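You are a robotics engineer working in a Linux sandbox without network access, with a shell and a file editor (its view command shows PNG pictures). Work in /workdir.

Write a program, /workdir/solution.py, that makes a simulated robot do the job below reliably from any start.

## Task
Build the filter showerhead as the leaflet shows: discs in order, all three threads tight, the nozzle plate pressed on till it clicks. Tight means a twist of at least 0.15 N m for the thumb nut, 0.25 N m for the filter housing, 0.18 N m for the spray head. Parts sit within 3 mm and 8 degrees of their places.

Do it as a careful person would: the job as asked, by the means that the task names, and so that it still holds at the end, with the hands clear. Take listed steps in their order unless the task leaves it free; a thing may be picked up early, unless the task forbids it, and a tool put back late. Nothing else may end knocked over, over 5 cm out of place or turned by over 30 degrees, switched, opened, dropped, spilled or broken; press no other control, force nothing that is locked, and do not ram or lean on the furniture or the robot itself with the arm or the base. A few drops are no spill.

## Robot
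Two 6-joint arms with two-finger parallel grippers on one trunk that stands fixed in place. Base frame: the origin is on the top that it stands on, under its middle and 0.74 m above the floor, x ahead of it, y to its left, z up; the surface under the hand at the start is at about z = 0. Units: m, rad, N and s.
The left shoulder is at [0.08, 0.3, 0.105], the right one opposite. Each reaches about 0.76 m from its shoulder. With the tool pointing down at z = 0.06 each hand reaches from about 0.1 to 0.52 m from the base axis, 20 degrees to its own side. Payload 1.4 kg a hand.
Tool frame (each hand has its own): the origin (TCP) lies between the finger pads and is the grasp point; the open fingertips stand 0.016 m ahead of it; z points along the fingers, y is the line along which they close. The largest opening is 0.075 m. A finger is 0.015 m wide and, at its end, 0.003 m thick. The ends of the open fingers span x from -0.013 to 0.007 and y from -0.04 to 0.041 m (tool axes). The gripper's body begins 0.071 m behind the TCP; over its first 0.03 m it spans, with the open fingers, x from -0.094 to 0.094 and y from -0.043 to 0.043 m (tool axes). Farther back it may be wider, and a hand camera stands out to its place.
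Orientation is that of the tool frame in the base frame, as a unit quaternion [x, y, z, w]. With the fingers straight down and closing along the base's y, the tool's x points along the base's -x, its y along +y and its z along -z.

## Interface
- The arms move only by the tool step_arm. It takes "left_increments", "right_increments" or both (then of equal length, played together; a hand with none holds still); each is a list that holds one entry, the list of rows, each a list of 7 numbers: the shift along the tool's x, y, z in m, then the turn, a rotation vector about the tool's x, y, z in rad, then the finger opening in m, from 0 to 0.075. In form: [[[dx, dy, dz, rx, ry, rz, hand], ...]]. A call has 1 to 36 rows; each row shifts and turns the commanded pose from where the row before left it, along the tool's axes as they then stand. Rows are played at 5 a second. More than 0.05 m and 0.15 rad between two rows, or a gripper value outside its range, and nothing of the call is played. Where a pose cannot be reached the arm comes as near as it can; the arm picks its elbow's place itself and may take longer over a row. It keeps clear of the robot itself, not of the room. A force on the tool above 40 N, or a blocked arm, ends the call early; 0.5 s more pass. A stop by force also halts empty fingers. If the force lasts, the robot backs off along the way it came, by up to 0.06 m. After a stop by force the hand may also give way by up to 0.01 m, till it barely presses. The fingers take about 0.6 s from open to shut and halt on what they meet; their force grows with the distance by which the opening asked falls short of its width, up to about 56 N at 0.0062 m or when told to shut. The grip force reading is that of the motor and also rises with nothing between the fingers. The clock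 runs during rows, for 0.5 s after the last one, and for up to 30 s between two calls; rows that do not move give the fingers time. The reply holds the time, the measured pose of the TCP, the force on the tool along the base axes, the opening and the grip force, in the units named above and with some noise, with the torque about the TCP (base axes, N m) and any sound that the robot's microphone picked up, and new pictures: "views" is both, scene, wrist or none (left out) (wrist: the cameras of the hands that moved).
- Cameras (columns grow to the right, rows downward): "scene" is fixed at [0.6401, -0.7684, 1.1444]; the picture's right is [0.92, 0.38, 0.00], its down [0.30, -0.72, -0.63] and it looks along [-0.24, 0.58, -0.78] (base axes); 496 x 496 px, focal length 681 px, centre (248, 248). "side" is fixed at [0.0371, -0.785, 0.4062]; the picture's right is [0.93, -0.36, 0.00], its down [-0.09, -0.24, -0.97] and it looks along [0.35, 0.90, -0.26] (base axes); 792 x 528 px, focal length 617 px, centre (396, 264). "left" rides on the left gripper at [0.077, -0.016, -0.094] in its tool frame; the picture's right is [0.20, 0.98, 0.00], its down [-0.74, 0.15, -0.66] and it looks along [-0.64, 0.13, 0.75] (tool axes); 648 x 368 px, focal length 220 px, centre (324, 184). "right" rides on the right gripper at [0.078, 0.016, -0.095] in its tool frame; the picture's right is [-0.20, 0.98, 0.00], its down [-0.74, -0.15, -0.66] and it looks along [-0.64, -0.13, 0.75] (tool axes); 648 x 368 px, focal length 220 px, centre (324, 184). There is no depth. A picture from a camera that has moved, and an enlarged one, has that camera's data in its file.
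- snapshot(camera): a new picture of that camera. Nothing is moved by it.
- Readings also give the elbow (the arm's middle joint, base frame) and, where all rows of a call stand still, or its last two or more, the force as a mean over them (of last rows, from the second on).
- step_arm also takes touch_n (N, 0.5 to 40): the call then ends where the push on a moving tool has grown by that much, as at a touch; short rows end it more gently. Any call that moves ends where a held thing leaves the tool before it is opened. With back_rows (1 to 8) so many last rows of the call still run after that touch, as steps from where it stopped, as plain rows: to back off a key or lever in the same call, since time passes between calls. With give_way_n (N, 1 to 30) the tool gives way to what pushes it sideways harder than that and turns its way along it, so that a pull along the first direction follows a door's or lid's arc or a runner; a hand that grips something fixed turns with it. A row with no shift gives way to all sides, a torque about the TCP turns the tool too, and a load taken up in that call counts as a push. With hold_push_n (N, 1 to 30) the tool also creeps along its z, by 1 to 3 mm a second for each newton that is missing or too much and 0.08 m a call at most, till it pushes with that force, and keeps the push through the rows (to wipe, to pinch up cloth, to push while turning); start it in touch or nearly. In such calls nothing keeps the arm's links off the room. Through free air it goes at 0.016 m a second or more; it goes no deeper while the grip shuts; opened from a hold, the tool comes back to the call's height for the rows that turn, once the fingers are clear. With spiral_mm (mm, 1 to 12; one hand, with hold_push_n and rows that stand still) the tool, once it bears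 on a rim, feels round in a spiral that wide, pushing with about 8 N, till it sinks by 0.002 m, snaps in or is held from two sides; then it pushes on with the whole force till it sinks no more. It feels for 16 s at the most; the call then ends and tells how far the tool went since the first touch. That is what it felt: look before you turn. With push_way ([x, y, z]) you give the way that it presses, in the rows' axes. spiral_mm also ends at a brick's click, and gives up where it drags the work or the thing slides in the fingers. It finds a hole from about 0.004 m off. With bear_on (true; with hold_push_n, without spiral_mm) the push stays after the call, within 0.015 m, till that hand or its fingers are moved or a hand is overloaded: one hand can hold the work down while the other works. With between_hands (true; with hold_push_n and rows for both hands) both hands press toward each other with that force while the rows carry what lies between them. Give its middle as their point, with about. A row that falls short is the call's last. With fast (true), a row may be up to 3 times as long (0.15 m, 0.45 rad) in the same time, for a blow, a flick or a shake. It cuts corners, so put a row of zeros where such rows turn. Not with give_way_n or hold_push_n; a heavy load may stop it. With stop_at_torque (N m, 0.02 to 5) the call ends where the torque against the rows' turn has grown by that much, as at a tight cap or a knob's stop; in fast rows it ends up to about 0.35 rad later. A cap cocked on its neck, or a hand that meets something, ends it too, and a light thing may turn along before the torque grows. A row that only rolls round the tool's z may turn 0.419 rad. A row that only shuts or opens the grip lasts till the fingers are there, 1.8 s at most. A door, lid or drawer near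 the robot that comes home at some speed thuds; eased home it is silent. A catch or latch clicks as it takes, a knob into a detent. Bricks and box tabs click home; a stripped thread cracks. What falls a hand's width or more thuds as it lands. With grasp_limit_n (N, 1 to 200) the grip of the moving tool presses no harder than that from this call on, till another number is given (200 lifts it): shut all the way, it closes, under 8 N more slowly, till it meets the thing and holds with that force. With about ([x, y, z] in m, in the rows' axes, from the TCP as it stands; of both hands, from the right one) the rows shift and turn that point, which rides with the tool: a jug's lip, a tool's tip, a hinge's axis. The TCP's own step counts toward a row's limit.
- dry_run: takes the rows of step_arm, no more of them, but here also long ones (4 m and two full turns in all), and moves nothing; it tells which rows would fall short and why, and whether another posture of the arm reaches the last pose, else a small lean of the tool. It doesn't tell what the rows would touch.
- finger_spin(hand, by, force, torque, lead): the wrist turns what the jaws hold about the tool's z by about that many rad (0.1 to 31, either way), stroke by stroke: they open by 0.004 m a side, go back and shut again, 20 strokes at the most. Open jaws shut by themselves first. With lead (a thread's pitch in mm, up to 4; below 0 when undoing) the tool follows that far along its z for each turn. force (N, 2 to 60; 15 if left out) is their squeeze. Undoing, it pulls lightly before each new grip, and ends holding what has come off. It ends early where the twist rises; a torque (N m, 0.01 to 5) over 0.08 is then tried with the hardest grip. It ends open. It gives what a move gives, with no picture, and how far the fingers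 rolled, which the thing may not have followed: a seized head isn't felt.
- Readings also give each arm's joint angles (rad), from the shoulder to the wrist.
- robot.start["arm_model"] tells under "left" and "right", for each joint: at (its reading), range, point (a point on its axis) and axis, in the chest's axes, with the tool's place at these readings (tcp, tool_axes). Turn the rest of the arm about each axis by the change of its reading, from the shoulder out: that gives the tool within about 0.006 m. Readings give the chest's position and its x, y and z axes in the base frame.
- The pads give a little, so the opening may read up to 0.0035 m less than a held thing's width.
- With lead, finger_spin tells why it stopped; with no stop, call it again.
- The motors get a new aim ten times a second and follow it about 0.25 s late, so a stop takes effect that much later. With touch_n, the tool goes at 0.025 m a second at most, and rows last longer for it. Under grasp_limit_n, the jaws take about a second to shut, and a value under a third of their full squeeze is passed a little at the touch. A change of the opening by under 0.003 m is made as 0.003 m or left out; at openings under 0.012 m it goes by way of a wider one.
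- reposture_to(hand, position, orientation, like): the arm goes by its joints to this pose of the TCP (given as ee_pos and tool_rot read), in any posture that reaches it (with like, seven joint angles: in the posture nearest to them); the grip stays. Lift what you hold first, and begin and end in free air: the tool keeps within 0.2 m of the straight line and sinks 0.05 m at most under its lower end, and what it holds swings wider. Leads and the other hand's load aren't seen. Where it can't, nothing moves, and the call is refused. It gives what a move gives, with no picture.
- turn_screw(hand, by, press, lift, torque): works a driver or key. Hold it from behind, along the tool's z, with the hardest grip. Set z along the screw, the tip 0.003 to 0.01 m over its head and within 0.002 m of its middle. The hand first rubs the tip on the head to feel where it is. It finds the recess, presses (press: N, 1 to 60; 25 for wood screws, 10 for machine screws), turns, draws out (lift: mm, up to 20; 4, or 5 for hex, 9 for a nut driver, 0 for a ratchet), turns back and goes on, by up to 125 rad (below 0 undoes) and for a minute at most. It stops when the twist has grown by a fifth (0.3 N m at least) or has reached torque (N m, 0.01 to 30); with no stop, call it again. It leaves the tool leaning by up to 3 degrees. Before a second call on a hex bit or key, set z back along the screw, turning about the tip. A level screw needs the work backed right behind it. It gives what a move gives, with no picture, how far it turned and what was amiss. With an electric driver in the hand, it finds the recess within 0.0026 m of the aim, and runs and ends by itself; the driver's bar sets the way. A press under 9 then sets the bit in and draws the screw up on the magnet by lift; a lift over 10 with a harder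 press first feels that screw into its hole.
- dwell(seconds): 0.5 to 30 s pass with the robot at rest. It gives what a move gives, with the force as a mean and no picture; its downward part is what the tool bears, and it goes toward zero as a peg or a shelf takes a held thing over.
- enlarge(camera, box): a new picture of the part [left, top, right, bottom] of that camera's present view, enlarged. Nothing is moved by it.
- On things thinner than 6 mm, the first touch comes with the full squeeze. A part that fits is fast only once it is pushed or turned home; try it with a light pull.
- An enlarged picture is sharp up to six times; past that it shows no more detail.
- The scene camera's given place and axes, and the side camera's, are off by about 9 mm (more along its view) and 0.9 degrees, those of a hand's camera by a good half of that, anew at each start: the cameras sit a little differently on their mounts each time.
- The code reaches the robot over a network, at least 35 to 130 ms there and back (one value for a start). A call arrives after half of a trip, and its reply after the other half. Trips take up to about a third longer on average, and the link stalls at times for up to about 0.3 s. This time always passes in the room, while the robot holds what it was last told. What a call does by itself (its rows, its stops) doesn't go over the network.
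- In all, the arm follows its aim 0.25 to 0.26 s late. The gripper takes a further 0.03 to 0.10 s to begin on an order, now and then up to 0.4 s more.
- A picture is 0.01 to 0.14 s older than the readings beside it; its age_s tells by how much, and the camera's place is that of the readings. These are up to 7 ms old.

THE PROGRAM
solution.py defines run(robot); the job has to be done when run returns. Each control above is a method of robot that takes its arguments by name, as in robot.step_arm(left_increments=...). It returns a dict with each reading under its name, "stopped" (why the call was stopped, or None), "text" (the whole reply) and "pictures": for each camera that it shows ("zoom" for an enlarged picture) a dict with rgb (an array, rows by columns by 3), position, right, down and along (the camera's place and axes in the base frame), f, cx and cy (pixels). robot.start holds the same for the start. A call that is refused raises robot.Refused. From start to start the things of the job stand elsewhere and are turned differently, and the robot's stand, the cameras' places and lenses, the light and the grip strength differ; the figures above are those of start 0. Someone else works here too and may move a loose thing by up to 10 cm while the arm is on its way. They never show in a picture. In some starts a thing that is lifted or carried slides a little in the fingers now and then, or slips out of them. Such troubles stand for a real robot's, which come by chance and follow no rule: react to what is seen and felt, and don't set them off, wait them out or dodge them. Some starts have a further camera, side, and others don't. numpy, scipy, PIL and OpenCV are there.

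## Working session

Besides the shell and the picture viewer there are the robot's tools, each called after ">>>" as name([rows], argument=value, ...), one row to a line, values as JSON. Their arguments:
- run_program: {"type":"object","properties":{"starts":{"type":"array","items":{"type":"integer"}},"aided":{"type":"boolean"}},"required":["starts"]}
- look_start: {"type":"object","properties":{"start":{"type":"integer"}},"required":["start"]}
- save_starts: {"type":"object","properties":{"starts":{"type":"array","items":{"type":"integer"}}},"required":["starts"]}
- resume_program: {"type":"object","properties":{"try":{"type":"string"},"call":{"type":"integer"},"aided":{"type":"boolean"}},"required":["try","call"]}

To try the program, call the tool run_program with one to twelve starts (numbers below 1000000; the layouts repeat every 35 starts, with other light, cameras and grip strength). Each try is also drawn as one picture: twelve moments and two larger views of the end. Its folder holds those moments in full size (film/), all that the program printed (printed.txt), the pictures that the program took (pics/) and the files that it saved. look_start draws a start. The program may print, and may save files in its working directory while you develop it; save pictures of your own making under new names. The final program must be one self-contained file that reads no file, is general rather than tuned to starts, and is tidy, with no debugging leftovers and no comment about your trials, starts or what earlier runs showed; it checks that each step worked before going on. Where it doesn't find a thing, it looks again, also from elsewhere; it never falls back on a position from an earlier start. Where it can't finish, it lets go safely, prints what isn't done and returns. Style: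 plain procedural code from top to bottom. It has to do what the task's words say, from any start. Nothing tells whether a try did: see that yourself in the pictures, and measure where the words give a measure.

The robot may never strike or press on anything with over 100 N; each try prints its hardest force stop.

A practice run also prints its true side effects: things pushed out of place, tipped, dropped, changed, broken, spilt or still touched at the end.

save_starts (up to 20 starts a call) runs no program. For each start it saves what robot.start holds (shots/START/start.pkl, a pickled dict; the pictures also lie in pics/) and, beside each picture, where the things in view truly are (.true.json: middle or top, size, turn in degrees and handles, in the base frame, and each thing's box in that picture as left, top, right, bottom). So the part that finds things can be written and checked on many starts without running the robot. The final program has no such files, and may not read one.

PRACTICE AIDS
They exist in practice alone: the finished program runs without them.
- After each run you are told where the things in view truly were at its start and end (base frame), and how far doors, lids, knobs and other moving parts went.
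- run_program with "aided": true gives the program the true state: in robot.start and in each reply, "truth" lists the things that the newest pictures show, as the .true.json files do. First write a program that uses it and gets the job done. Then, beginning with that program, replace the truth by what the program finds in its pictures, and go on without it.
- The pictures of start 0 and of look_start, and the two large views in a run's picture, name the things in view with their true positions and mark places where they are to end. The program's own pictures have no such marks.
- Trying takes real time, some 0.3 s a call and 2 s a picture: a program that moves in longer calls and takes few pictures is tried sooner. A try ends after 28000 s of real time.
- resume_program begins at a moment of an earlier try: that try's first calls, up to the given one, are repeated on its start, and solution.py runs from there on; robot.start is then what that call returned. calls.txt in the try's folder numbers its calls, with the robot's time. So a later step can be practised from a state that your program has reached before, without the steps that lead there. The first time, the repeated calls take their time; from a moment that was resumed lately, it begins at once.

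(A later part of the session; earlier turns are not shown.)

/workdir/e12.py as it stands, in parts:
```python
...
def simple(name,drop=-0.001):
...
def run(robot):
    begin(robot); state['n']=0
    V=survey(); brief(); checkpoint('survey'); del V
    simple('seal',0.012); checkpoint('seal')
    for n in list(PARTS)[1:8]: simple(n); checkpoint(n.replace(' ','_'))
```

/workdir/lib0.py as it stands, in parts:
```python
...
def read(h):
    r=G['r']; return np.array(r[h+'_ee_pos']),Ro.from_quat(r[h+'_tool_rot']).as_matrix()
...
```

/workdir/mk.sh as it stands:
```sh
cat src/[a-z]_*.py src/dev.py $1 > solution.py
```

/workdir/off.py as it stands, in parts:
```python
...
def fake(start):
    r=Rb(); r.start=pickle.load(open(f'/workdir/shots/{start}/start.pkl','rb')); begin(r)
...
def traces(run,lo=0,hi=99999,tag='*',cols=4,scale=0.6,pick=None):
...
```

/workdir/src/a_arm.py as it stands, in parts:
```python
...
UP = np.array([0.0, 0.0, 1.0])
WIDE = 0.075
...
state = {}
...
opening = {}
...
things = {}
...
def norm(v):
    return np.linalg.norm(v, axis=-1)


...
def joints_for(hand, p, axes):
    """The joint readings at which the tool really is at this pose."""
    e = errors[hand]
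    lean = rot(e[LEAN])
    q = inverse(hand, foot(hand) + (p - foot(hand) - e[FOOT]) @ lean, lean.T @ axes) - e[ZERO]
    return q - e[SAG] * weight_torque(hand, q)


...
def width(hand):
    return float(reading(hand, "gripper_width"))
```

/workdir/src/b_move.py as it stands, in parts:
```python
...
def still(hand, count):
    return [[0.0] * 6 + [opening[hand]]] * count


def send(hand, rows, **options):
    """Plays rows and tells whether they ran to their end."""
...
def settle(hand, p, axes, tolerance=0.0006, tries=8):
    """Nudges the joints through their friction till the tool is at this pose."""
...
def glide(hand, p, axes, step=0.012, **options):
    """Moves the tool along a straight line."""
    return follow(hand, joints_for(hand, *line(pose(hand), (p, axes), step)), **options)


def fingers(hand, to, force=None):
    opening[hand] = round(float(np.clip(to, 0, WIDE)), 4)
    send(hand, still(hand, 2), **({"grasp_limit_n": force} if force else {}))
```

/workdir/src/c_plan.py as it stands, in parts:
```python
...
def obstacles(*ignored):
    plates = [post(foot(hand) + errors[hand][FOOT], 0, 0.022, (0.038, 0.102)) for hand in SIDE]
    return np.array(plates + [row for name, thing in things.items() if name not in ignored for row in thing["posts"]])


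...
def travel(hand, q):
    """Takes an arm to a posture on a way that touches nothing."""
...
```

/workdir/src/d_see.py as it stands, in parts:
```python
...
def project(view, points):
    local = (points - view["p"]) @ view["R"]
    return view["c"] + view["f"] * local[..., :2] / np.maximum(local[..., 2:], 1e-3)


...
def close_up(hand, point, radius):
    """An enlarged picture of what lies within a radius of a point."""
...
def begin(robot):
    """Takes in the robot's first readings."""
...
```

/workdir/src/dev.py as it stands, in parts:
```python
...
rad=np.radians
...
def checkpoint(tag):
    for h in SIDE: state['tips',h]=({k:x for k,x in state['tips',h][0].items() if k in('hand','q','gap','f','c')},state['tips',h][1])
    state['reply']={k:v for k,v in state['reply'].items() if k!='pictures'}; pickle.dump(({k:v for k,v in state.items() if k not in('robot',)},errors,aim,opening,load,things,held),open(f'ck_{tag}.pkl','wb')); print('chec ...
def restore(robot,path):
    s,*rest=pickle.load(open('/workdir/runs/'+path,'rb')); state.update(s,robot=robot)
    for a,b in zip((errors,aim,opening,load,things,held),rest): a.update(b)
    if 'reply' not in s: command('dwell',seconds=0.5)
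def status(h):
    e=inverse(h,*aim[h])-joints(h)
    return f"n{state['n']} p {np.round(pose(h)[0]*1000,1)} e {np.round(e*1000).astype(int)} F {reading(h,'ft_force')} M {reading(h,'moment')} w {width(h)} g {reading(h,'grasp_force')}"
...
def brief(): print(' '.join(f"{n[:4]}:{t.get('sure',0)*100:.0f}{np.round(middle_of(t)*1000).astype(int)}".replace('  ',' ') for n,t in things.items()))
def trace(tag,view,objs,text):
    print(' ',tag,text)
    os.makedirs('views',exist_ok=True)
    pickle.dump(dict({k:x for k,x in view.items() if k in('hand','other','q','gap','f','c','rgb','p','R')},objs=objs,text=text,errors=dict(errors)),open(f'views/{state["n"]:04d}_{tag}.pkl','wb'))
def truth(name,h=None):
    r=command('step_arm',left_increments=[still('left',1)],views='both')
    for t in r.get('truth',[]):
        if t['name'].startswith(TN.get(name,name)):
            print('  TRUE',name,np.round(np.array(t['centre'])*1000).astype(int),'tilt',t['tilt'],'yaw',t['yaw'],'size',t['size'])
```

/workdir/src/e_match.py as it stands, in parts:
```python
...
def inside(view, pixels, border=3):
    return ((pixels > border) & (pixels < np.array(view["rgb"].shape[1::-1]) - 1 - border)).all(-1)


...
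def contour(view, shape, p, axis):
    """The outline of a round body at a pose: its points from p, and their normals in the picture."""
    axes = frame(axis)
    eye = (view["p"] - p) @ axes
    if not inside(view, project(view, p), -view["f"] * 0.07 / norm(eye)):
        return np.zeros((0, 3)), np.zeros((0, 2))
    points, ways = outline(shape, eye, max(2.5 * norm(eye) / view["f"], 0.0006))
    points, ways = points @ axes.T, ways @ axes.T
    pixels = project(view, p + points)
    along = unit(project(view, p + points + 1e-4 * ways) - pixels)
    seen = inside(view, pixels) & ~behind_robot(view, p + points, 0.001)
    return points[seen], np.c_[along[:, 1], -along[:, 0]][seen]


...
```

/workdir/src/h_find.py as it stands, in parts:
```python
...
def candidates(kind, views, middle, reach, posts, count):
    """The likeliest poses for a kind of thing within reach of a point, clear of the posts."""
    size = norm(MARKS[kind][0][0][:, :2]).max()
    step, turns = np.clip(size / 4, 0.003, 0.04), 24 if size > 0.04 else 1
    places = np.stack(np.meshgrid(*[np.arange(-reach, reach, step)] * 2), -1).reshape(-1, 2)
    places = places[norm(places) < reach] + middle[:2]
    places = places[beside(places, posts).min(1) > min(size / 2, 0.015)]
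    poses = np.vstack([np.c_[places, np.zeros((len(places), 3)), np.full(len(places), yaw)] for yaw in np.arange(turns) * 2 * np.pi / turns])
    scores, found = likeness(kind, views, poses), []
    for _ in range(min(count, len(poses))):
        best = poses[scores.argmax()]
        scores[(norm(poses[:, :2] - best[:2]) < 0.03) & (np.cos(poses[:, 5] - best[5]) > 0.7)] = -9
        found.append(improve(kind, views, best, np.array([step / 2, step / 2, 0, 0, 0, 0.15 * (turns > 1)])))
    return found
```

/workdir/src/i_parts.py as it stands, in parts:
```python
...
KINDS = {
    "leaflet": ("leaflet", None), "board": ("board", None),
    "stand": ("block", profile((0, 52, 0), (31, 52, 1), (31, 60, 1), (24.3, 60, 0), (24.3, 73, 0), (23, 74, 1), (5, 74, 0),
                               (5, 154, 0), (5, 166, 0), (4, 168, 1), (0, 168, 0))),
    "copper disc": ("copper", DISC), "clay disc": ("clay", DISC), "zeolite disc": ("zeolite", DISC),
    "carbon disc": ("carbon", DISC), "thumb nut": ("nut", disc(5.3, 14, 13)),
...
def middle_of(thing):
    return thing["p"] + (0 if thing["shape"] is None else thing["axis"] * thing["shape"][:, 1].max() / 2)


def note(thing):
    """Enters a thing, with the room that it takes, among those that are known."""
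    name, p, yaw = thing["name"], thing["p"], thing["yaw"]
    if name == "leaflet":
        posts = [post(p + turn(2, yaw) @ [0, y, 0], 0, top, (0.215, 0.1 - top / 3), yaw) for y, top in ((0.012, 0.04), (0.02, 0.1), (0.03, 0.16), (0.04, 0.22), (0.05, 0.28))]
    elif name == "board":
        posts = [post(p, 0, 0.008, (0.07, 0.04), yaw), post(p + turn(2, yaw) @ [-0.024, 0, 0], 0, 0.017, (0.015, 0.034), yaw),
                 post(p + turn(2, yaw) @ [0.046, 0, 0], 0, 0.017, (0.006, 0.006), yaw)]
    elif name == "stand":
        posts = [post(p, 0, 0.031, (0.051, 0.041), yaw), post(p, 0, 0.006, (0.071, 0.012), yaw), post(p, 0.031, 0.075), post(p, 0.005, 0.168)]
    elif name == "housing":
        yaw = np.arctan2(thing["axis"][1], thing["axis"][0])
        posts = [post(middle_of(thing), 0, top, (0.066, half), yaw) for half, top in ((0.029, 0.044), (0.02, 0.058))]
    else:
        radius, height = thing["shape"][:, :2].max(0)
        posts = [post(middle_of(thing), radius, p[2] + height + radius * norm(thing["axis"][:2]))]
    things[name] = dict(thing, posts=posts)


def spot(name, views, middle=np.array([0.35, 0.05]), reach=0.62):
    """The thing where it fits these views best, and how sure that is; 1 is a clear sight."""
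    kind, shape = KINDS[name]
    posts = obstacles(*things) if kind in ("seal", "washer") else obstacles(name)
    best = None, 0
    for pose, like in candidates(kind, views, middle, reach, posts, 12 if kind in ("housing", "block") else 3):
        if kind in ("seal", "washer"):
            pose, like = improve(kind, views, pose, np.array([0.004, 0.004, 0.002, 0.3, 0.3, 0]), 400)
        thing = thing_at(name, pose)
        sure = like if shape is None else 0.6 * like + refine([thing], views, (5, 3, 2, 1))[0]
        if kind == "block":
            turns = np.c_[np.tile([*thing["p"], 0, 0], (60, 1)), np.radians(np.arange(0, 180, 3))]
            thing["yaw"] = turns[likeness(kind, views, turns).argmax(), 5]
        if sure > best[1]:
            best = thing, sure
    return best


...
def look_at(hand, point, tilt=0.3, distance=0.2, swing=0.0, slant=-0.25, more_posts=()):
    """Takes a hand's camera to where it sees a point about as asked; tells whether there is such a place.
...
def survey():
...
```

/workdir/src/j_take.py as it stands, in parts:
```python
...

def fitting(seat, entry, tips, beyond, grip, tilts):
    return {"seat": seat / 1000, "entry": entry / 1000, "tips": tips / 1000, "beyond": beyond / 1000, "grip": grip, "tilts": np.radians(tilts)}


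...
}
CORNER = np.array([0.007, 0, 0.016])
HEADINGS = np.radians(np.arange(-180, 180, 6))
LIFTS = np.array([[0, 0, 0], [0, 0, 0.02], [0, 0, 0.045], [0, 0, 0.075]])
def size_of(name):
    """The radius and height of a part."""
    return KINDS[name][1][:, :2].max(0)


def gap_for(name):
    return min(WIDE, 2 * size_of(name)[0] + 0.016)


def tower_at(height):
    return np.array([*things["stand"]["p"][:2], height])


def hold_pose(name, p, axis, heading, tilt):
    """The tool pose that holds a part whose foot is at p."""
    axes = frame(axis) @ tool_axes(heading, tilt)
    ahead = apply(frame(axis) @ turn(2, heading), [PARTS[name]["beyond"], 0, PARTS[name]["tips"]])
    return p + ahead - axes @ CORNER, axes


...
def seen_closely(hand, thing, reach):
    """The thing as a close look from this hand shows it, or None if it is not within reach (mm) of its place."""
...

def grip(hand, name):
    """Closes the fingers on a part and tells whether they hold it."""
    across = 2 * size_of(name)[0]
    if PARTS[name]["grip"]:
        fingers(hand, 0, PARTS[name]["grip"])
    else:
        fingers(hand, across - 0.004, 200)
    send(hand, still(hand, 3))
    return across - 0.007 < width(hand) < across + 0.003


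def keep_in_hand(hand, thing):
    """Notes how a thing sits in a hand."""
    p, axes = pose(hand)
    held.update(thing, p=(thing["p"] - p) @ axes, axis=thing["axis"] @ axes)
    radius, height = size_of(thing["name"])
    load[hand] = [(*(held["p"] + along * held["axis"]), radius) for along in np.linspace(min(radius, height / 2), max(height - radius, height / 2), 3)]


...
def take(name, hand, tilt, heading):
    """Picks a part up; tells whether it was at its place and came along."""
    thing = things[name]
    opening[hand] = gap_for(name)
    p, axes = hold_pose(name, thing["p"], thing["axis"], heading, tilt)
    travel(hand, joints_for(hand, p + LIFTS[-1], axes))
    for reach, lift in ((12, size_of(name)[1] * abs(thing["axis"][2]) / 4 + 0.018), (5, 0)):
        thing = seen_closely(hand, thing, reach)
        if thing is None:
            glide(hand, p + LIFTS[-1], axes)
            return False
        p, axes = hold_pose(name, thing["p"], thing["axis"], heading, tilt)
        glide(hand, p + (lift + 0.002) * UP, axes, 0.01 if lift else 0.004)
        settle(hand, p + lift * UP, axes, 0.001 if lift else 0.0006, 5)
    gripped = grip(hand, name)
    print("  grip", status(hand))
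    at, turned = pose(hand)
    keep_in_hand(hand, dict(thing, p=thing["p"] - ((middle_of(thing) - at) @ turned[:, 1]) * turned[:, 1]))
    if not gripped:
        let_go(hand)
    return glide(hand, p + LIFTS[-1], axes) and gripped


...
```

>>> run_program(starts=[0], aided=true)

```text
start 0: the program crashed; ended at 134 s after 56 calls; force stops 0; side effects: none; picture: runs/023_start0/film.png
truly, at the start (base frame, m): housing seal middle [0.332, -0.222, 0.019], turned -85.0 degrees; mesh screen middle [0.548, -0.107, 0.004], turned 136.0 degrees; copper filter disc middle [0.422, 0.104, 0.007], turned -140.0 degrees; calcium filter disc middle [0.309, 0.22, 0.007], turned 124.0 degrees; carbon filter disc middle [0.504, 0.269, 0.007], turned 155.0 degrees; clay filter disc middle [0.542, 0.103, 0.007], turned 165.0 degrees; zeolite filter disc middle [0.411, 0.199, 0.007], turned 30.0 degrees; mesh screen middle [0.247, 0.054, 0.004], turned -2.0 degrees; flow limiter middle [0.33, -0.131, 0.01], turned 85.0 degrees; rubber washer middle [0.34, -0.28, 0.02], turned -90.0 degrees; thumb nut middle [0.33, 0.102, 0.007], turned -65.0 degrees; filter housing middle [0.605, -0.172, 0.029], turned 79.0 degrees; spray head middle [0.299, -0.025, 0.031], turned 76.0 degrees; nozzle plate middle [0.427, -0.155, 0.007], turned -76.0 degrees; leaflet middle [0.715, 0.176, 0.133], turned -90.0 degrees
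truly, at the end (base frame, m): housing seal middle [0.332, -0.222, 0.019], turned -85.0 degrees; mesh screen middle [0.548, -0.107, 0.004], turned 136.0 degrees; copper filter disc middle [0.422, 0.104, 0.007], turned -140.0 degrees; calcium filter disc middle [0.309, 0.22, 0.007], turned 124.0 degrees; carbon filter disc middle [0.504, 0.269, 0.007], turned 155.0 degrees; clay filter disc middle [0.542, 0.103, 0.007], turned 165.0 degrees; zeolite filter disc middle [0.411, 0.199, 0.007], turned 30.0 degrees; mesh screen middle [0.247, 0.054, 0.004], turned -2.0 degrees; flow limiter middle [0.33, -0.131, 0.01], turned 85.0 degrees; rubber washer middle [0.34, -0.28, 0.02], turned -90.0 degrees; thumb nut middle [0.33, 0.102, 0.007], turned -65.0 degrees; filter housing middle [0.605, -0.172, 0.029], turned 79.0 degrees; spray head middle [0.299, -0.025, 0.031], turned 76.0 degrees; nozzle plate middle [0.427, -0.155, 0.007], turned -76.0 degrees
Traceback (most recent call last):
  File "solution.py", line 1314, in run
    V=survey(); brief(); checkpoint('survey'); del V
  File "solution.py", line 1025, in survey
    note(spot(name, views, middle_of(things[name]), 0.025)[0])
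         ~~~~^^^^^^^^^^^^^^^^^^^^^^^^^^^^^^^^^^^^^^^^^^^^^
  File "solution.py", line 940, in spot
    for pose, like in candidates(kind, views, middle, reach, posts, 12 if kind in ("housing", "block") else 3):
                      ~~~~~~~~~~^^^^^^^^^^^^^^^^^^^^^^^^^^^^^^^^^^^^^^^^^^^^^^^^^^^^^^^^^^^^^^^^^^^^^^^^^^^^^^
  File "solution.py", line 857, in candidates
    scores, found = likeness(kind, views, poses), []
                    ~~~~~~~~^^^^^^^^^^^^^^^^^^^^
  File "solution.py", line 834, in likeness
    total = sum(sample(painted(view, colour), project(view, places)) for view in views)
  File "solution.py", line 834, in <genexpr>
    total = sum(sample(painted(view, colour), project(view, places)) for view in views)
                ~~~~~~^^^^^^^^^^^^^^^^^^^^^^^^^^^^^^^^^^^^^^^^^^^^^^
  File "solution.py", line 536, in sample
    values = cv2.remap(image, grid, None, how, borderMode=cv2.BORDER_REPLICATE)
cv2.error: OpenCV(4.12.0) /io/opencv/modules/imgproc/src/imgwarp.cpp:1703: error: (-215:Assertion failed) !_map1.empty() in function 'remap'
```

```bash
cd /workdir; cat > sub.py <<'E'
def sub(f,a,b,n=1):
    p='/workdir/src/'+f; s=open(p).read(); assert s.count(a)>=1,(f,a); open(p,'w').write(s.replace(a,b))
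def between(f,a,b,new):
    p='/workdir/src/'+f; s=open(p).read(); i=s.index(a); j=s.index(b,i+1) if b else len(s); open(p,'w').write(s[:i]+new+s[j:])
E
python3 - <<'E'
from sub import *
sub('i_parts.py','else obstacles(name)\n','else obstacles(name, "seal", "washer")\n')
sub('h_find.py','''    poses = np.vstack([np.c_[places''','''    if not len(places):
        return []
    poses = np.vstack([np.c_[places''')
E
sh mk.sh e12.py
```

```text
(no output)
```

>>> run_program(starts=[0], aided=true)

```text
start 0: the program crashed; ended at 187 s after 77 calls; force stops 0; side effects: none; picture: runs/024_start0/film.png
truly, at the start (base frame, m): housing seal middle [0.332, -0.222, 0.019], turned -85.0 degrees; mesh screen middle [0.548, -0.107, 0.004], turned 136.0 degrees; copper filter disc middle [0.422, 0.104, 0.007], turned -140.0 degrees; calcium filter disc middle [0.309, 0.22, 0.007], turned 124.0 degrees; carbon filter disc middle [0.504, 0.269, 0.007], turned 155.0 degrees; clay filter disc middle [0.542, 0.103, 0.007], turned 165.0 degrees; zeolite filter disc middle [0.411, 0.199, 0.007], turned 30.0 degrees; mesh screen middle [0.247, 0.054, 0.004], turned -2.0 degrees; flow limiter middle [0.33, -0.131, 0.01], turned 85.0 degrees; rubber washer middle [0.34, -0.28, 0.02], turned -90.0 degrees; thumb nut middle [0.33, 0.102, 0.007], turned -65.0 degrees; filter housing middle [0.605, -0.172, 0.029], turned 79.0 degrees; spray head middle [0.299, -0.025, 0.031], turned 76.0 degrees; nozzle plate middle [0.427, -0.155, 0.007], turned -76.0 degrees; leaflet middle [0.715, 0.176, 0.133], turned -90.0 degrees
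truly, at the end (base frame, m): housing seal middle [0.33, -0.216, 0.02], turned -73.0 degrees; mesh screen middle [0.548, -0.107, 0.004], turned 136.0 degrees; copper filter disc middle [0.422, 0.104, 0.007], turned -140.0 degrees; calcium filter disc middle [0.309, 0.22, 0.007], turned 124.0 degrees; carbon filter disc middle [0.504, 0.269, 0.007], turned 155.0 degrees; clay filter disc middle [0.542, 0.103, 0.007], turned 165.0 degrees; zeolite filter disc middle [0.411, 0.199, 0.007], turned 30.0 degrees; mesh screen middle [0.247, 0.054, 0.004], turned -2.0 degrees; flow limiter middle [0.33, -0.131, 0.01], turned 85.0 degrees; rubber washer middle [0.34, -0.28, 0.02], turned -90.0 degrees; thumb nut middle [0.33, 0.102, 0.007], turned -65.0 degrees; filter housing middle [0.605, -0.172, 0.029], turned 79.0 degrees; spray head middle [0.299, -0.025, 0.031], turned 76.0 degrees; nozzle plate middle [0.427, -0.155, 0.007], turned -76.0 degrees; leaflet middle [0.715, 0.176, 0.133], turned -90.0 degrees
leaf:116[701 168  0] boar:0[ 336 -239  0] stan:105[408 -50 84] copp:117[422 106  7] clay:96[542 104  7] zeol:116[412 200  7] carb:98[505 270  7] thum:103[329 103  7] firs:98[ 546 -109  4] seco:117[245 55  4] calc:107[309 222  7] spra:104[297 -24 31] nozz:112[ 425 -155  6] flow:103[ 327 -131  10] hous:0[ 602 -173  28] seal:0[ 329 -221  20] wash:0[ 337 -280  19]
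checkpoint survey call 56 t 133.9
seal right 0.52 [ 50. -42.] n 56 t 133.9
  look seal 0.37 [ 1.1 -0.1 -1.7] [-0.02 -0.06  1.  ]
  look seal 0.51 [-1.5 -0.5  1.6] [-0.01 -0.02  1.  ]
  grip n70 p [ 326.3 -212.5   29.8] e [ 1 -4  5 21  5 -4] F [1.1 1.5 0.2] M [ 0.03 -0.02  0.03] w 0.0542 g 0.6
  tower right 0.00 0.38 [0. 0. 0.] [  0.3  -2.5 172.5] [1.8 0.6]
  tower left 0.00 0.15 [0. 0. 0.] [ -6.2  -1.6 161.4] [-0.7 -3.4]
Traceback (most recent call last):
  File "solution.py", line 1317, in run
    simple('seal',0.012); checkpoint('seal')
    ~~~~~~^^^^^^^^^^^^^^
  File "solution.py", line 1306, in simple
    hand,tilt=fetch(name); hands=bring(hand,name,tilt); truth(name)
                                 ~~~~~^^^^^^^^^^^^^^^^
  File "solution.py", line 1239, in bring
    align(hand, hands, height)
    ~~~~~^^^^^^^^^^^^^^^^^^^^^
  File "solution.py", line 1223, in align
    raise Trouble(f"the {held['name']} is not seen in the fingers")
<run_path>.Trouble: the seal is not seen in the fingers
```

```bash
cd /workdir; cat > tr.py <<'E'
from off import *
run=sys.argv[1]; fake(int(glob.glob(f'runs/{run}*')[0].split('start')[1])%35 if 0 else 0)
kw=dict(a.split('=') for a in sys.argv[2:]); kw={k:(v if k=='tag' else eval(v)) for k,v in kw.items()}
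traces(run,**kw)
E
python3 tr.py 024 cols=2 scale=1
```

```text
4
```

View /workdir/m.png

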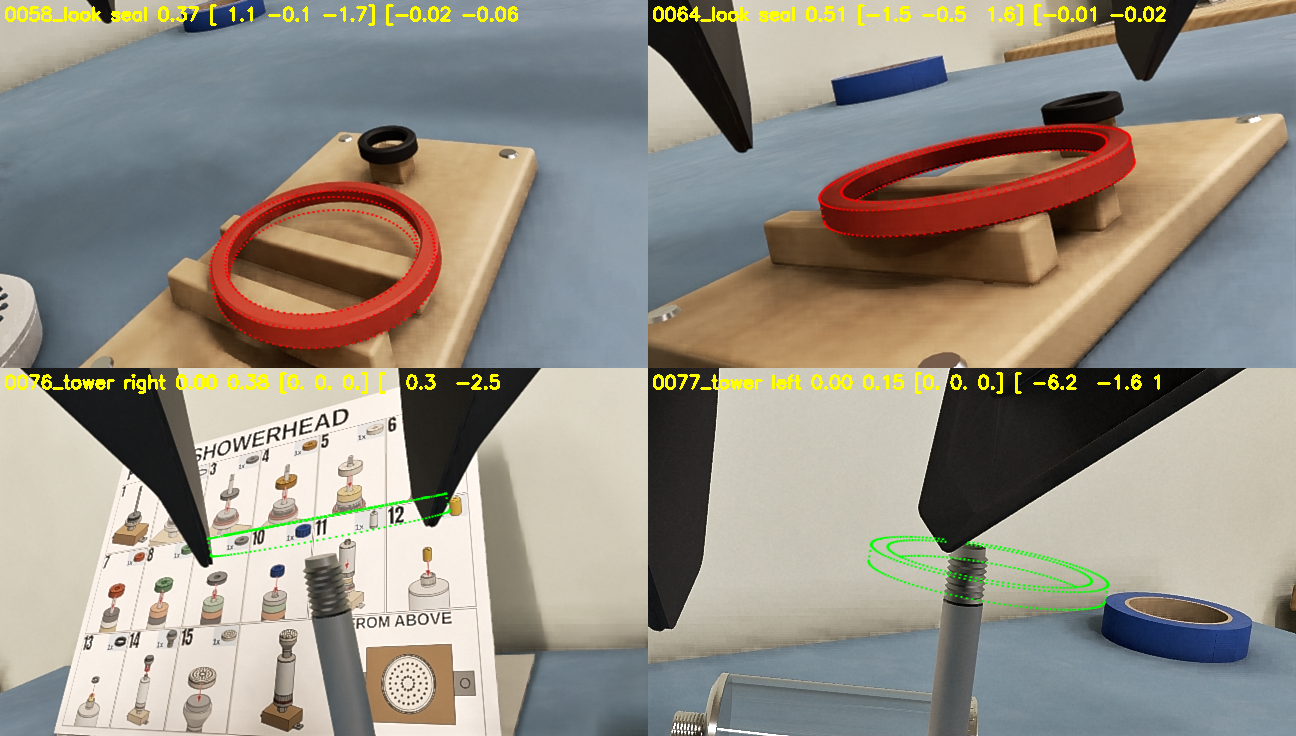

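```bash
cd /workdir; python3 - <<'E'
from sub import *
sub('e_match.py','if not inside(view, project(view, p), -view["f"] * 0.07 / norm(eye)):','if not inside(view, project(view, p + shape[:, 1:2] * axis), -view["f"] * 0.04 / norm(eye)).any():')
E
cat > e13.py <<'E'
def run(robot):
    restore(robot,'024_start0/ck_survey.pkl'); name='seal'; hand='right'; tilt=rad(50); heading=things['board']['yaw']+np.pi/2
    if np.cos(heading)<0: heading+=np.pi
    print(np.degrees(heading))
    thing=things[name]; opening[hand]=gap_for(name)
    p,axes=hold_pose(name,thing['p'],thing['axis'],heading,tilt); travel(hand,joints_for(hand,p+LIFTS[-1],axes))
    look_at('left',thing['p'],0.3,0.3,0)
    for to in (0.054,0.051,0.048,0.044):
        glide(hand,p+0.02*UP,axes); settle(hand,p+0.02*UP,axes,0.001,4)
        thing=seen_closely(hand,thing,8) or thing; p,axes=hold_pose(name,thing['p'],UP,heading,tilt)
        glide(hand,p+0.002*UP,axes,0.004); settle(hand,p,axes)
        fingers(hand,to,200); send(hand,still(hand,3)); print(to,status(hand)); trace('a',close_up(hand,thing['p'],0.03),[],str(to))
        glide(hand,p+0.02*UP,axes,0.005,rest=2); print(status(hand)); trace('b',close_up(hand,thing['p']+0.01*UP,0.03),[],str(to)); trace('c',close_up('left',thing['p']+0.01*UP,0.04),[],str(to)); truth('seal')
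        glide(hand,p+0.001*UP,axes,0.005,rest=2); fingers(hand,WIDE)
E
sh mk.sh e13.py
```

```text
(no output)
```

>>> resume_program(try="024_start0", call=56, aided=true)

```text
start 0: the program ran to its end; ended at 205 s after 67 calls; force stops 0; side effects: none; picture: runs/025_start0/film.png
truly, at the start (base frame, m): housing seal middle [0.332, -0.222, 0.019], turned -85.0 degrees; mesh screen middle [0.548, -0.107, 0.004], turned 136.0 degrees; copper filter disc middle [0.422, 0.104, 0.007], turned -140.0 degrees; calcium filter disc middle [0.309, 0.22, 0.007], turned 124.0 degrees; carbon filter disc middle [0.504, 0.269, 0.007], turned 155.0 degrees; clay filter disc middle [0.542, 0.103, 0.007], turned 165.0 degrees; zeolite filter disc middle [0.411, 0.199, 0.007], turned 30.0 degrees; mesh screen middle [0.247, 0.054, 0.004], turned -2.0 degrees; flow limiter middle [0.33, -0.131, 0.01], turned 85.0 degrees; rubber washer middle [0.34, -0.28, 0.02], turned -90.0 degrees; thumb nut middle [0.33, 0.102, 0.007], turned -65.0 degrees; filter housing middle [0.605, -0.172, 0.029], turned 79.0 degrees; spray head middle [0.299, -0.025, 0.031], turned 76.0 degrees; nozzle plate middle [0.427, -0.155, 0.007], turned -76.0 degrees; leaflet middle [0.715, 0.176, 0.133], turned -90.0 degrees
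truly, at the end (base frame, m): housing seal middle [0.327, -0.239, 0.015], turned -90.0 degrees; mesh screen middle [0.548, -0.107, 0.004], turned 136.0 degrees; copper filter disc middle [0.422, 0.104, 0.007], turned -140.0 degrees; calcium filter disc middle [0.309, 0.22, 0.007], turned 124.0 degrees; carbon filter disc middle [0.504, 0.269, 0.007], turned 155.0 degrees; clay filter disc middle [0.542, 0.103, 0.007], turned 165.0 degrees; zeolite filter disc middle [0.411, 0.199, 0.007], turned 30.0 degrees; mesh screen middle [0.247, 0.054, 0.004], turned -2.0 degrees; flow limiter middle [0.33, -0.131, 0.01], turned 85.0 degrees; rubber washer middle [0.34, -0.28, 0.02], turned -90.0 degrees; thumb nut middle [0.33, 0.102, 0.007], turned -65.0 degrees; filter housing middle [0.605, -0.172, 0.029], turned 79.0 degrees; spray head middle [0.299, -0.025, 0.031], turned 76.0 degrees; nozzle plate middle [0.427, -0.155, 0.007], turned -76.0 degrees
359.40705054861695
  look seal 0.43 [-3.6 -0.5  0.7] [-0.01 -0.02  1.  ]
0.054 n68 p [ 317.8 -221.6   30.8] e [  6   2   4 -11   7   0] F [ 0.4  0.6 -0.3] M [-0.02  0.02 -0.02] w 0.054 g 0.7
  a 0.054
n70 p [ 317.1 -222.1   50.2] e [-4 -8 -7  0 -6 -5] F [ 0.5  0.  -0.6] M [ 0.   -0.02 -0.01] w 0.054 g 0.0
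  b 0.054
  c 0.054
  TRUE seal [ 333 -221   20] tilt 0 yaw -78.0 size [0.059, 0.059, 0.005]
  look seal 0.52 [ 3.2 -0.7 -0.4] [-0.  0.  1.]
0.051 n81 p [ 320.8 -222.7   29. ] e [  5   2  14 -20   7  -2] F [-0.2  0.1  1. ] M [ 0.    0.04 -0.01] w 0.0512 g 0.7
  a 0.051
n83 p [ 320.8 -222.2   48.2] e [ -1  -9 -17  17   0   0] F [ 1.1 -1.5 -0.8] M [0.02 0.   0.04] w 0.051 g 0.0
  b 0.051
  c 0.051
  TRUE seal [ 332 -224   18] tilt 16 yaw -79.0 size [0.059, 0.059, 0.005]
  look seal 0.28 [0.1 4.5 0.1] [-0.   -0.01  1.  ]
0.048 n101 p [ 324.1 -221.8   27.8] e [ -1   3  -3 -12  -3   6] F [ 0.  -0.1 -0.3] M [-0.02  0.   -0.02] w 0.0479 g 0.1
  a 0.048
n103 p [ 321.4 -221.8   48.9] e [  3 -13 -11  14   3  -3] F [ 0.2 -0.5 -1.3] M [ 0.02 -0.05 -0.02] w 0.0479 g 0.0
  b 0.048
  c 0.048
  TRUE seal [ 326 -234   16] tilt 12 yaw -85.0 size [0.059, 0.059, 0.005]
  look seal 0.26 [-0.7 -2.  -0.2] [0.01 0.02 1.  ]
0.044 n116 p [ 321.  -222.4   30.2] e [-1 -5 -6  3 -3  4] F [ 0.3  0.8 -0.6] M [-0.03 -0.02  0.03] w 0.044 g 0.1
  a 0.044
n118 p [ 320.8 -222.4   49.2] e [  3  -5 -14  12   7  -2] F [-0.4 -0.2 -1.6] M [ 0.   -0.06  0.  ] w 0.044 g 0.1
  b 0.044
  c 0.044
  TRUE seal [ 327 -239   15] tilt 9 yaw -90.0 size [0.059, 0.059, 0.005]
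```

```bash
cd /workdir; python3 tr.py 025 cols=3 scale=0.7 tag=[abc]
```

```text
12
```

View /workdir/m.png

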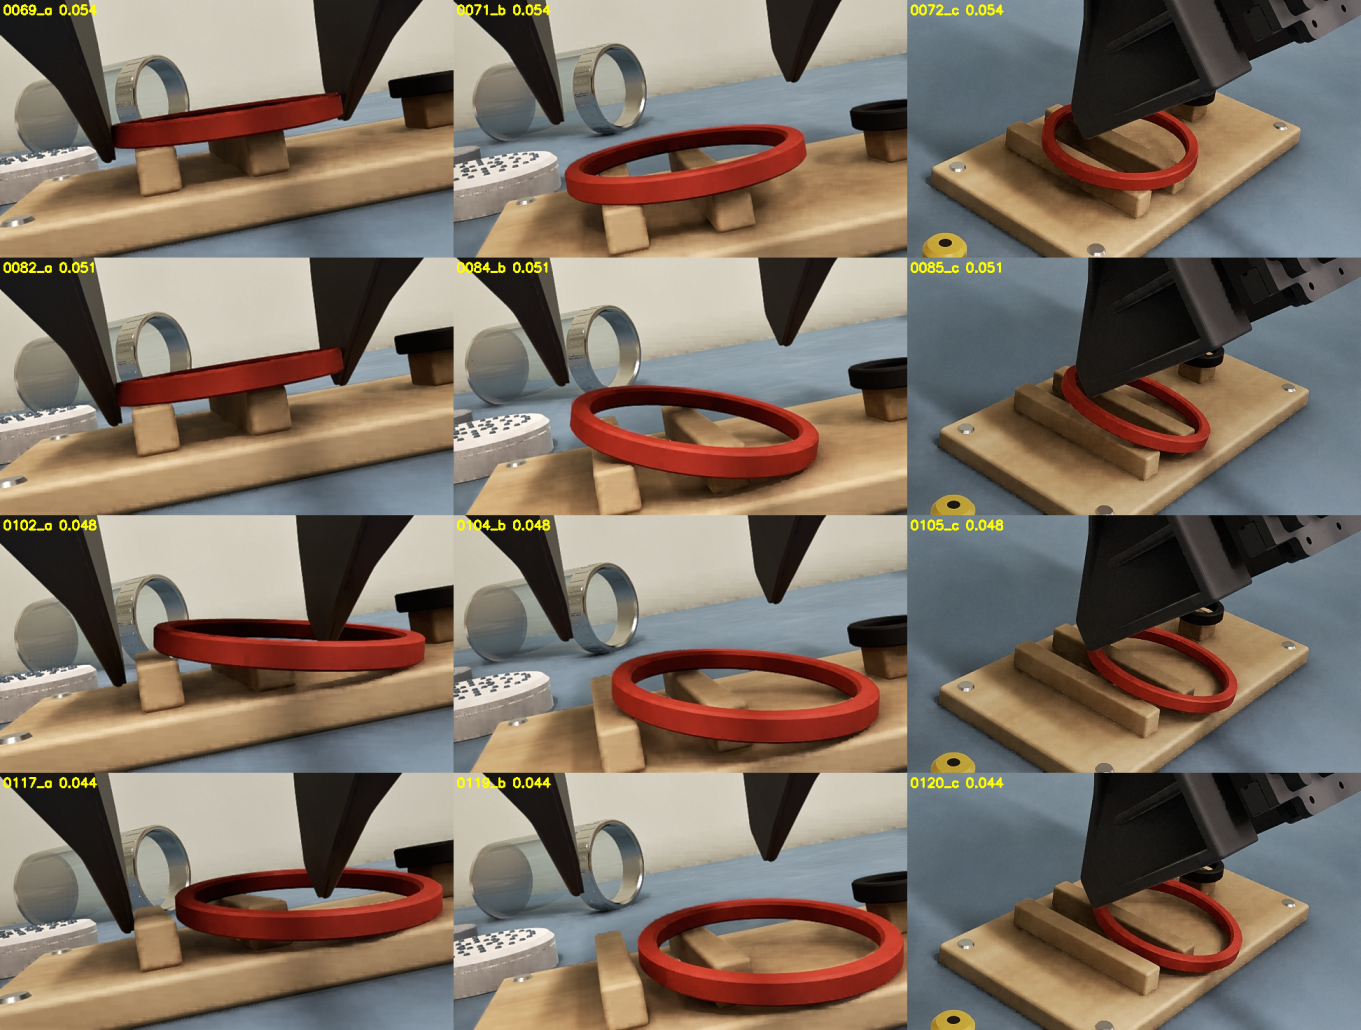

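```bash
cd /workdir
python3 - <<'E'
from sub import *
between('j_take.py','def fitting(','CORNER =','''def fitting(seat, entry, tips, beyond, grip, tilts, wall=False):
    return {"seat": seat / 1000, "entry": entry / 1000, "tips": tips / 1000, "beyond": beyond / 1000, "grip": grip,
            "tilts": np.radians(tilts), "wall": wall}


# The parts in the leaflet's order. Heights (mm) of a part's foot where it ends up and where it first meets the tower; how far the
# fingertips stand over its foot and beyond its middle; the grip in N; the tilts of the hand that suit it.
PARTS = {
    "seal": fitting(60, 168, 0, 0, 12, (48, 44), wall=True),
    "first mesh": fitting(74, 168, 0.7, 0.5, 15, (42,)),
    "copper disc": fitting(82, 168, 1.5, 1, 15, (38, 42)),
    "calcium disc": fitting(95, 168, 1.5, 1, 15, (34, 38, 30, 42)),
    "carbon disc": fitting(108, 168, 1.5, 1, 15, (34, 38, 30, 42)),
    "clay disc": fitting(121, 168, 1.5, 1, 15, (34, 38, 30, 42)),
    "zeolite disc": fitting(134, 168, 1.5, 1, 15, (34, 38, 30, 42)),
    "second mesh": fitting(147, 168, 0.7, 0.5, 15, (34, 38, 30, 42)),
    "thumb nut": fitting(155, 168, 1.5, 1, 15, (38, 42, 34, 30)),
    "housing": fitting(63, 168, 70, 10, 30, (60, 66, 72, 78, 84, 90)),
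    "flow limiter": fitting(180, 194, 10, 1, 10, (42, 46, 38, 34, 30)),
    "washer": fitting(194, 200, -2, 0, 8, (42, 46, 50, 38, 34, 30)),
    "spray head": fitting(182, 200, 39, 4, 25, (50, 55, 45, 60, 40)),
    "nozzle plate": fitting(236, 244, 1.5, 1, 15, (42, 38, 34)),
}
''')
between('j_take.py','def gap_for(','def tower_at(','''def span_of(name):
    """The width of what the fingers close on, and how far its middle lies beside the part's."""
    inner, outer = KINDS[name][1][0, 0], size_of(name)[0]
    return (outer - inner, (outer + inner) / 2) if PARTS[name]["wall"] else (2 * outer, 0)


def gap_for(name):
    return min(WIDE, span_of(name)[0] + 0.016)


''')
sub('j_take.py','[PARTS[name]["beyond"], 0, PARTS[name]["tips"]]','[PARTS[name]["beyond"], span_of(name)[1], PARTS[name]["tips"]]')
between('j_take.py','def grip(','def keep_in_hand(','''def holding(hand, name):
    span = span_of(name)[0]
    return max(span - 0.007, span / 3) < width(hand) < span + 0.003


def grip(hand, name):
    """Closes the fingers on a part and tells whether they hold it."""
    fingers(hand, 0, PARTS[name]["grip"])
    send(hand, still(hand, 3))
    return holding(hand, name)


''')
sub('j_take.py','((middle_of(thing) - at) @ turned[:, 1]) * turned[:, 1]','((middle_of(thing) - at) @ turned[:, 1] + span_of(name)[1]) * turned[:, 1]')
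sub('i_parts.py','0, 0.017, (0.015, 0.034)','0, 0.014, (0.015, 0.034)')
sub('i_parts.py','0, 0.017, (0.006, 0.006)','0, 0.014, (0.006, 0.006)')
E
python3 - <<'E'
s=open('/workdir/e12.py').read()
s=s.replace("""    begin(robot); state['n']=0
    V=survey(); brief(); checkpoint('survey'); del V
    simple('seal',0.012)""","""    restore(robot,'024_start0/ck_survey.pkl'); note(things['board'])
    simple('seal',0.0145)""")
open('/workdir/e12.py','w').write(s)
E
sh mk.sh e12.py
```

```text
(no output)
```

>>> resume_program(try="024_start0", call=56, aided=true)

```text
start 0: the program ran to its end; ended at 575 s after 310 calls; force stops 0; side effects: none; picture: runs/026_start0/film.png
truly, at the start (base frame, m): housing seal middle [0.332, -0.222, 0.019], turned -85.0 degrees; mesh screen middle [0.548, -0.107, 0.004], turned 136.0 degrees; copper filter disc middle [0.422, 0.104, 0.007], turned -140.0 degrees; calcium filter disc middle [0.309, 0.22, 0.007], turned 124.0 degrees; carbon filter disc middle [0.504, 0.269, 0.007], turned 155.0 degrees; clay filter disc middle [0.542, 0.103, 0.007], turned 165.0 degrees; zeolite filter disc middle [0.411, 0.199, 0.007], turned 30.0 degrees; mesh screen middle [0.247, 0.054, 0.004], turned -2.0 degrees; flow limiter middle [0.33, -0.131, 0.01], turned 85.0 degrees; rubber washer middle [0.34, -0.28, 0.02], turned -90.0 degrees; thumb nut middle [0.33, 0.102, 0.007], turned -65.0 degrees; filter housing middle [0.605, -0.172, 0.029], turned 79.0 degrees; spray head middle [0.299, -0.025, 0.031], turned 76.0 degrees; nozzle plate middle [0.427, -0.155, 0.007], turned -76.0 degrees; leaflet middle [0.715, 0.176, 0.133], turned -90.0 degrees
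truly, at the end (base frame, m): housing seal middle [0.411, -0.051, 0.07], turned -108.0 degrees; mesh screen middle [0.41, -0.049, 0.078], turned 148.0 degrees; copper filter disc middle [0.41, -0.05, 0.088], turned -133.0 degrees; calcium filter disc middle [0.411, -0.05, 0.101], turned 76.0 degrees; carbon filter disc middle [0.41, -0.051, 0.114], turned 111.0 degrees; clay filter disc middle [0.41, -0.05, 0.127], turned 141.0 degrees; zeolite filter disc middle [0.411, -0.05, 0.14], turned 1.0 degrees; mesh screen middle [0.411, -0.05, 0.151], turned 40.0 degrees; flow limiter middle [0.33, -0.131, 0.01], turned 85.0 degrees; rubber washer middle [0.34, -0.28, 0.02], turned -90.0 degrees; thumb nut middle [0.33, 0.102, 0.007], turned -65.0 degrees; filter housing middle [0.605, -0.172, 0.029], turned 79.0 degrees; spray head middle [0.299, -0.025, 0.031], turned 76.0 degrees; nozzle plate middle [0.427, -0.155, 0.007], turned -76.0 degrees
  1.2 172.6] [ 0.4 -0.6]
  off [ 0.4  0.7 -0.3] [ 0.4 -0.5]
  TRUE clay disc [408 -49 177] tilt 0 yaw 141.0 size [0.046, 0.046, 0.013]
  down n293 p [406.2 -48.6 138.6] e [ -2 -14  21 -15  -2   3] F [ 1.3 -0.6  1.7] M [0.03 0.07 0.03] w 0.0447 g 13.7 [ 0.7 -0.6 -0.5]
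  tower left 0.35 0.72 [1.6 2.2 0.3] [  0.7  -1.2 120.5] [ 0.2 -0.4]
  tower right 0.41 0.73 [-0.7  1.3  0.1] [  0.8  -0.2 120.3] [0.1 0. ]
  TRUE clay disc [410 -50 127] tilt 0 yaw 141.0 size [0.046, 0.046, 0.013]
checkpoint clay_disc call 300 t 478.8
zeolite disc left 0.04 [ 38. -18.] n 300 t 478.8
  look zeolite disc 0.71 [-1.1 -1.7 -0.6] [0. 0. 1.]
  look zeolite disc 0.75 [1.  1.3 0.7] [0. 0. 1.]
  grip n311 p [409.5 200.5  18.2] e [ 1  5 15 -7 -3  3] F [ 0.7 -0.2  1.4] M [ 0.   -0.01 -0.02] w 0.0454 g 9.6
  tower left 0.65 0.75 [ 0.7 -0.2  0. ] [  0.7   0.1 172.4] [ 0.1 -0. ]
  tower right 0.63 0.63 [ 1.2 -0.9 -0.2] [  0.7   0.2 172.5] [-0.2  0.1]
  off [ 0.7  0.2 -0.5] [-0.1  0.1]
  TRUE zeolite disc [412 -51 181] tilt 0 yaw 0.0 size [0.046, 0.046, 0.013]
  down n328 p [407.3 -48.4 151.7] e [ -5 -15  24 -21  -5  -2] F [-0.7  0.   1.8] M [ 0.   -0.1  -0.01] w 0.0454 g 9.5 [ 0.3  0.2 -0.2]
  tower left 0.31 0.73 [1.8 1.8 0.3] [  0.6  -0.6 133.6] [ 0.2 -0.2]
  tower right 0.35 0.72 [ 0.4 -0.  -0.1] [  0.3  -0.4 133.7] [-0.   0.2]
  TRUE zeolite disc [410 -50 140] tilt 0 yaw 0.0 size [0.046, 0.046, 0.013]
checkpoint zeolite_disc call 335 t 528.2
second mesh right 0.03 [34. -6.] n 335 t 528.2
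  look second mesh 0.58 [-0.4  0.3  0.5] [0. 0. 1.]
  look second mesh 0.66 [-0.5 -0.4 -0.7] [0. 0. 1.]
  grip n348 p [242.7  56.5  18.6] e [ 4  7 16 -8  6 -1] F [0.2 0.3 1.6] M [-0.07  0.05  0.03] w 0.0449 g 15.1
  tower right 0.65 0.79 [-0.2 -0.6  0.5] [  0.9   0.5 172.3] [ 0.2 -0.2]
  tower left 0.68 0.70 [ 0.8 -1.2  0.4] [  0.2   0.9 172.5] [ 0.2 -0.3]
  off [ 0.7  0.4 -0.6] [ 0.2 -0.2]
  TRUE second mesh [410 -49  78] tilt 0 yaw 148.0 size [0.046, 0.046, 0.008]
  TRUE second mesh [411 -51 177] tilt 0 yaw 40.0 size [0.046, 0.046, 0.008]
  down n359 p [406.1 -51.  165.9] e [  4 -10  14 -11   8   2] F [0.7 0.3 1.4] M [-0.04  0.01  0.  ] w 0.0451 g 15.5 [ 0.1  0.5 -0.2]
  tower right 0.42 0.74 [-0.1 -0.6  0.2] [  0.3   0.2 146.9] [-0.1  0. ]
  tower left 0.42 0.77 [ 0.3 -0.6  0.7] [ -0.1   0.6 147. ] [ 0.2 -0.3]
  TRUE second mesh [410 -49  78] tilt 0 yaw 148.0 size [0.046, 0.046, 0.008]
  TRUE second mesh [411 -50 151] tilt 0 yaw 40.0 size [0.046, 0.046, 0.008]
checkpoint second_mesh call 366 t 574.5
```

```bash
cd /workdir; head -24 runs/026_start0/printed.txt; grep -c refound runs/026_start0/printed.txt; grep checkpoint runs/026_start0/printed.txt; python3 tr.py 026 cols=3 scale=0.8 hi=100
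```

```text
seal right 0.07 [44. 54.] n 56 t 133.9
  look seal 0.64 [-2.7  0.1  0.2] [-0.   -0.03  1.  ]
  look seal 0.50 [ 0.1 -0.6 -0.3] [-0.   -0.02  1.  ]
  grip n64 p [ 302.5 -211.3   34.6] e [-3  8 -6 -2 -6 -5] F [-0.5 -0.3  0.4] M [ 0.03  0.   -0.03] w 0.0035 g 12.5
  tower right 0.60 0.49 [ 0.1  1.3 -1.9] [ -1.8  -2.4 174.9] [-0.1  1.1]
  tower left 0.51 0.44 [ 0.3 -0.8 -0.3] [ -1.8   1.8 173.7] [0.2 1.6]
  off [ 1.1 -1.4  1.3] [0.5 1.3]
  tower right 0.61 0.47 [1.3 0.3 1.4] [ -3.4  -0.8 168.5] [-0.4 -0.2]
  tower left 0.50 0.39 [-0.8  0.2 -2.6] [  0.4  -0.5 173.1] [0.2 0.5]
  off [-0.3  0.1 -2.2] [0.6 0.1]
  TRUE seal [410 -51 173] tilt 0 yaw -106.0 size [0.059, 0.059, 0.005]
  down n90 p [385.9 -29.9  93.6] e [  3  13  15 -11  11   0] F [-0.1  0.8  1.4] M [-0.03 -0.05  0.01] w 0.0034 g 12.6 [-0.1  1.8 17.4]
  tower right 0.69 0.47 [-1.1  0.6 -0.7] [-1.5  0.6 77.1] [ 0. -1.]
  tower left 0.65 0.56 [-0.2 -0.2  0.4] [-1.3  2.4 77.7] [-0.5 -0.4]
  tower right 0.75 0.29 [-1.   0.4  0.2] [-0.1 -1.  58.8] [0.9 0.9]
  tower left 0.77 0.37 [-0.2 -0.1  0.5] [ 2.  -1.6 64.6] [-0.9  2.8]
  TRUE seal [409 -49  71] tilt 8 yaw -106.0 size [0.059, 0.059, 0.005]
checkpoint seal call 99 t 192.2
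first mesh right 0.65 [42. 24.] n 99 t 192.2
  look first mesh 0.65 [-0.5  2.6  0.5] [0. 0. 1.]
  look first mesh 0.77 [ 0.6 -0.4  1.1] [0. 0. 1.]
  grip n109 p [ 541.7 -107.9   18.1] e [ 0 10 10 -5  1 -6] F [ 0.1 -1.4  0.7] M [-0.03  0.01 -0.02] w 0.0419 g 15.3
  tower right 0.59 0.59 [-0.3  1.6 -2.4] [  0.9  -1.9 174. ] [ 0.4 -0. ]
  tower left 0.58 0.66 [ 0.4 -1.2  0.5] [  1.   -0.6 171.7] [0.4 0.2]
0
checkpoint seal call 99 t 192.2
checkpoint first_mesh call 142 t 251.4
checkpoint copper_disc call 174 t 304.0
checkpoint calcium_disc call 228 t 373.7
checkpoint carbon_disc call 263 t 425.8
checkpoint clay_disc call 300 t 478.8
checkpoint zeolite_disc call 335 t 528.2
checkpoint second_mesh call 366 t 574.5
10
```

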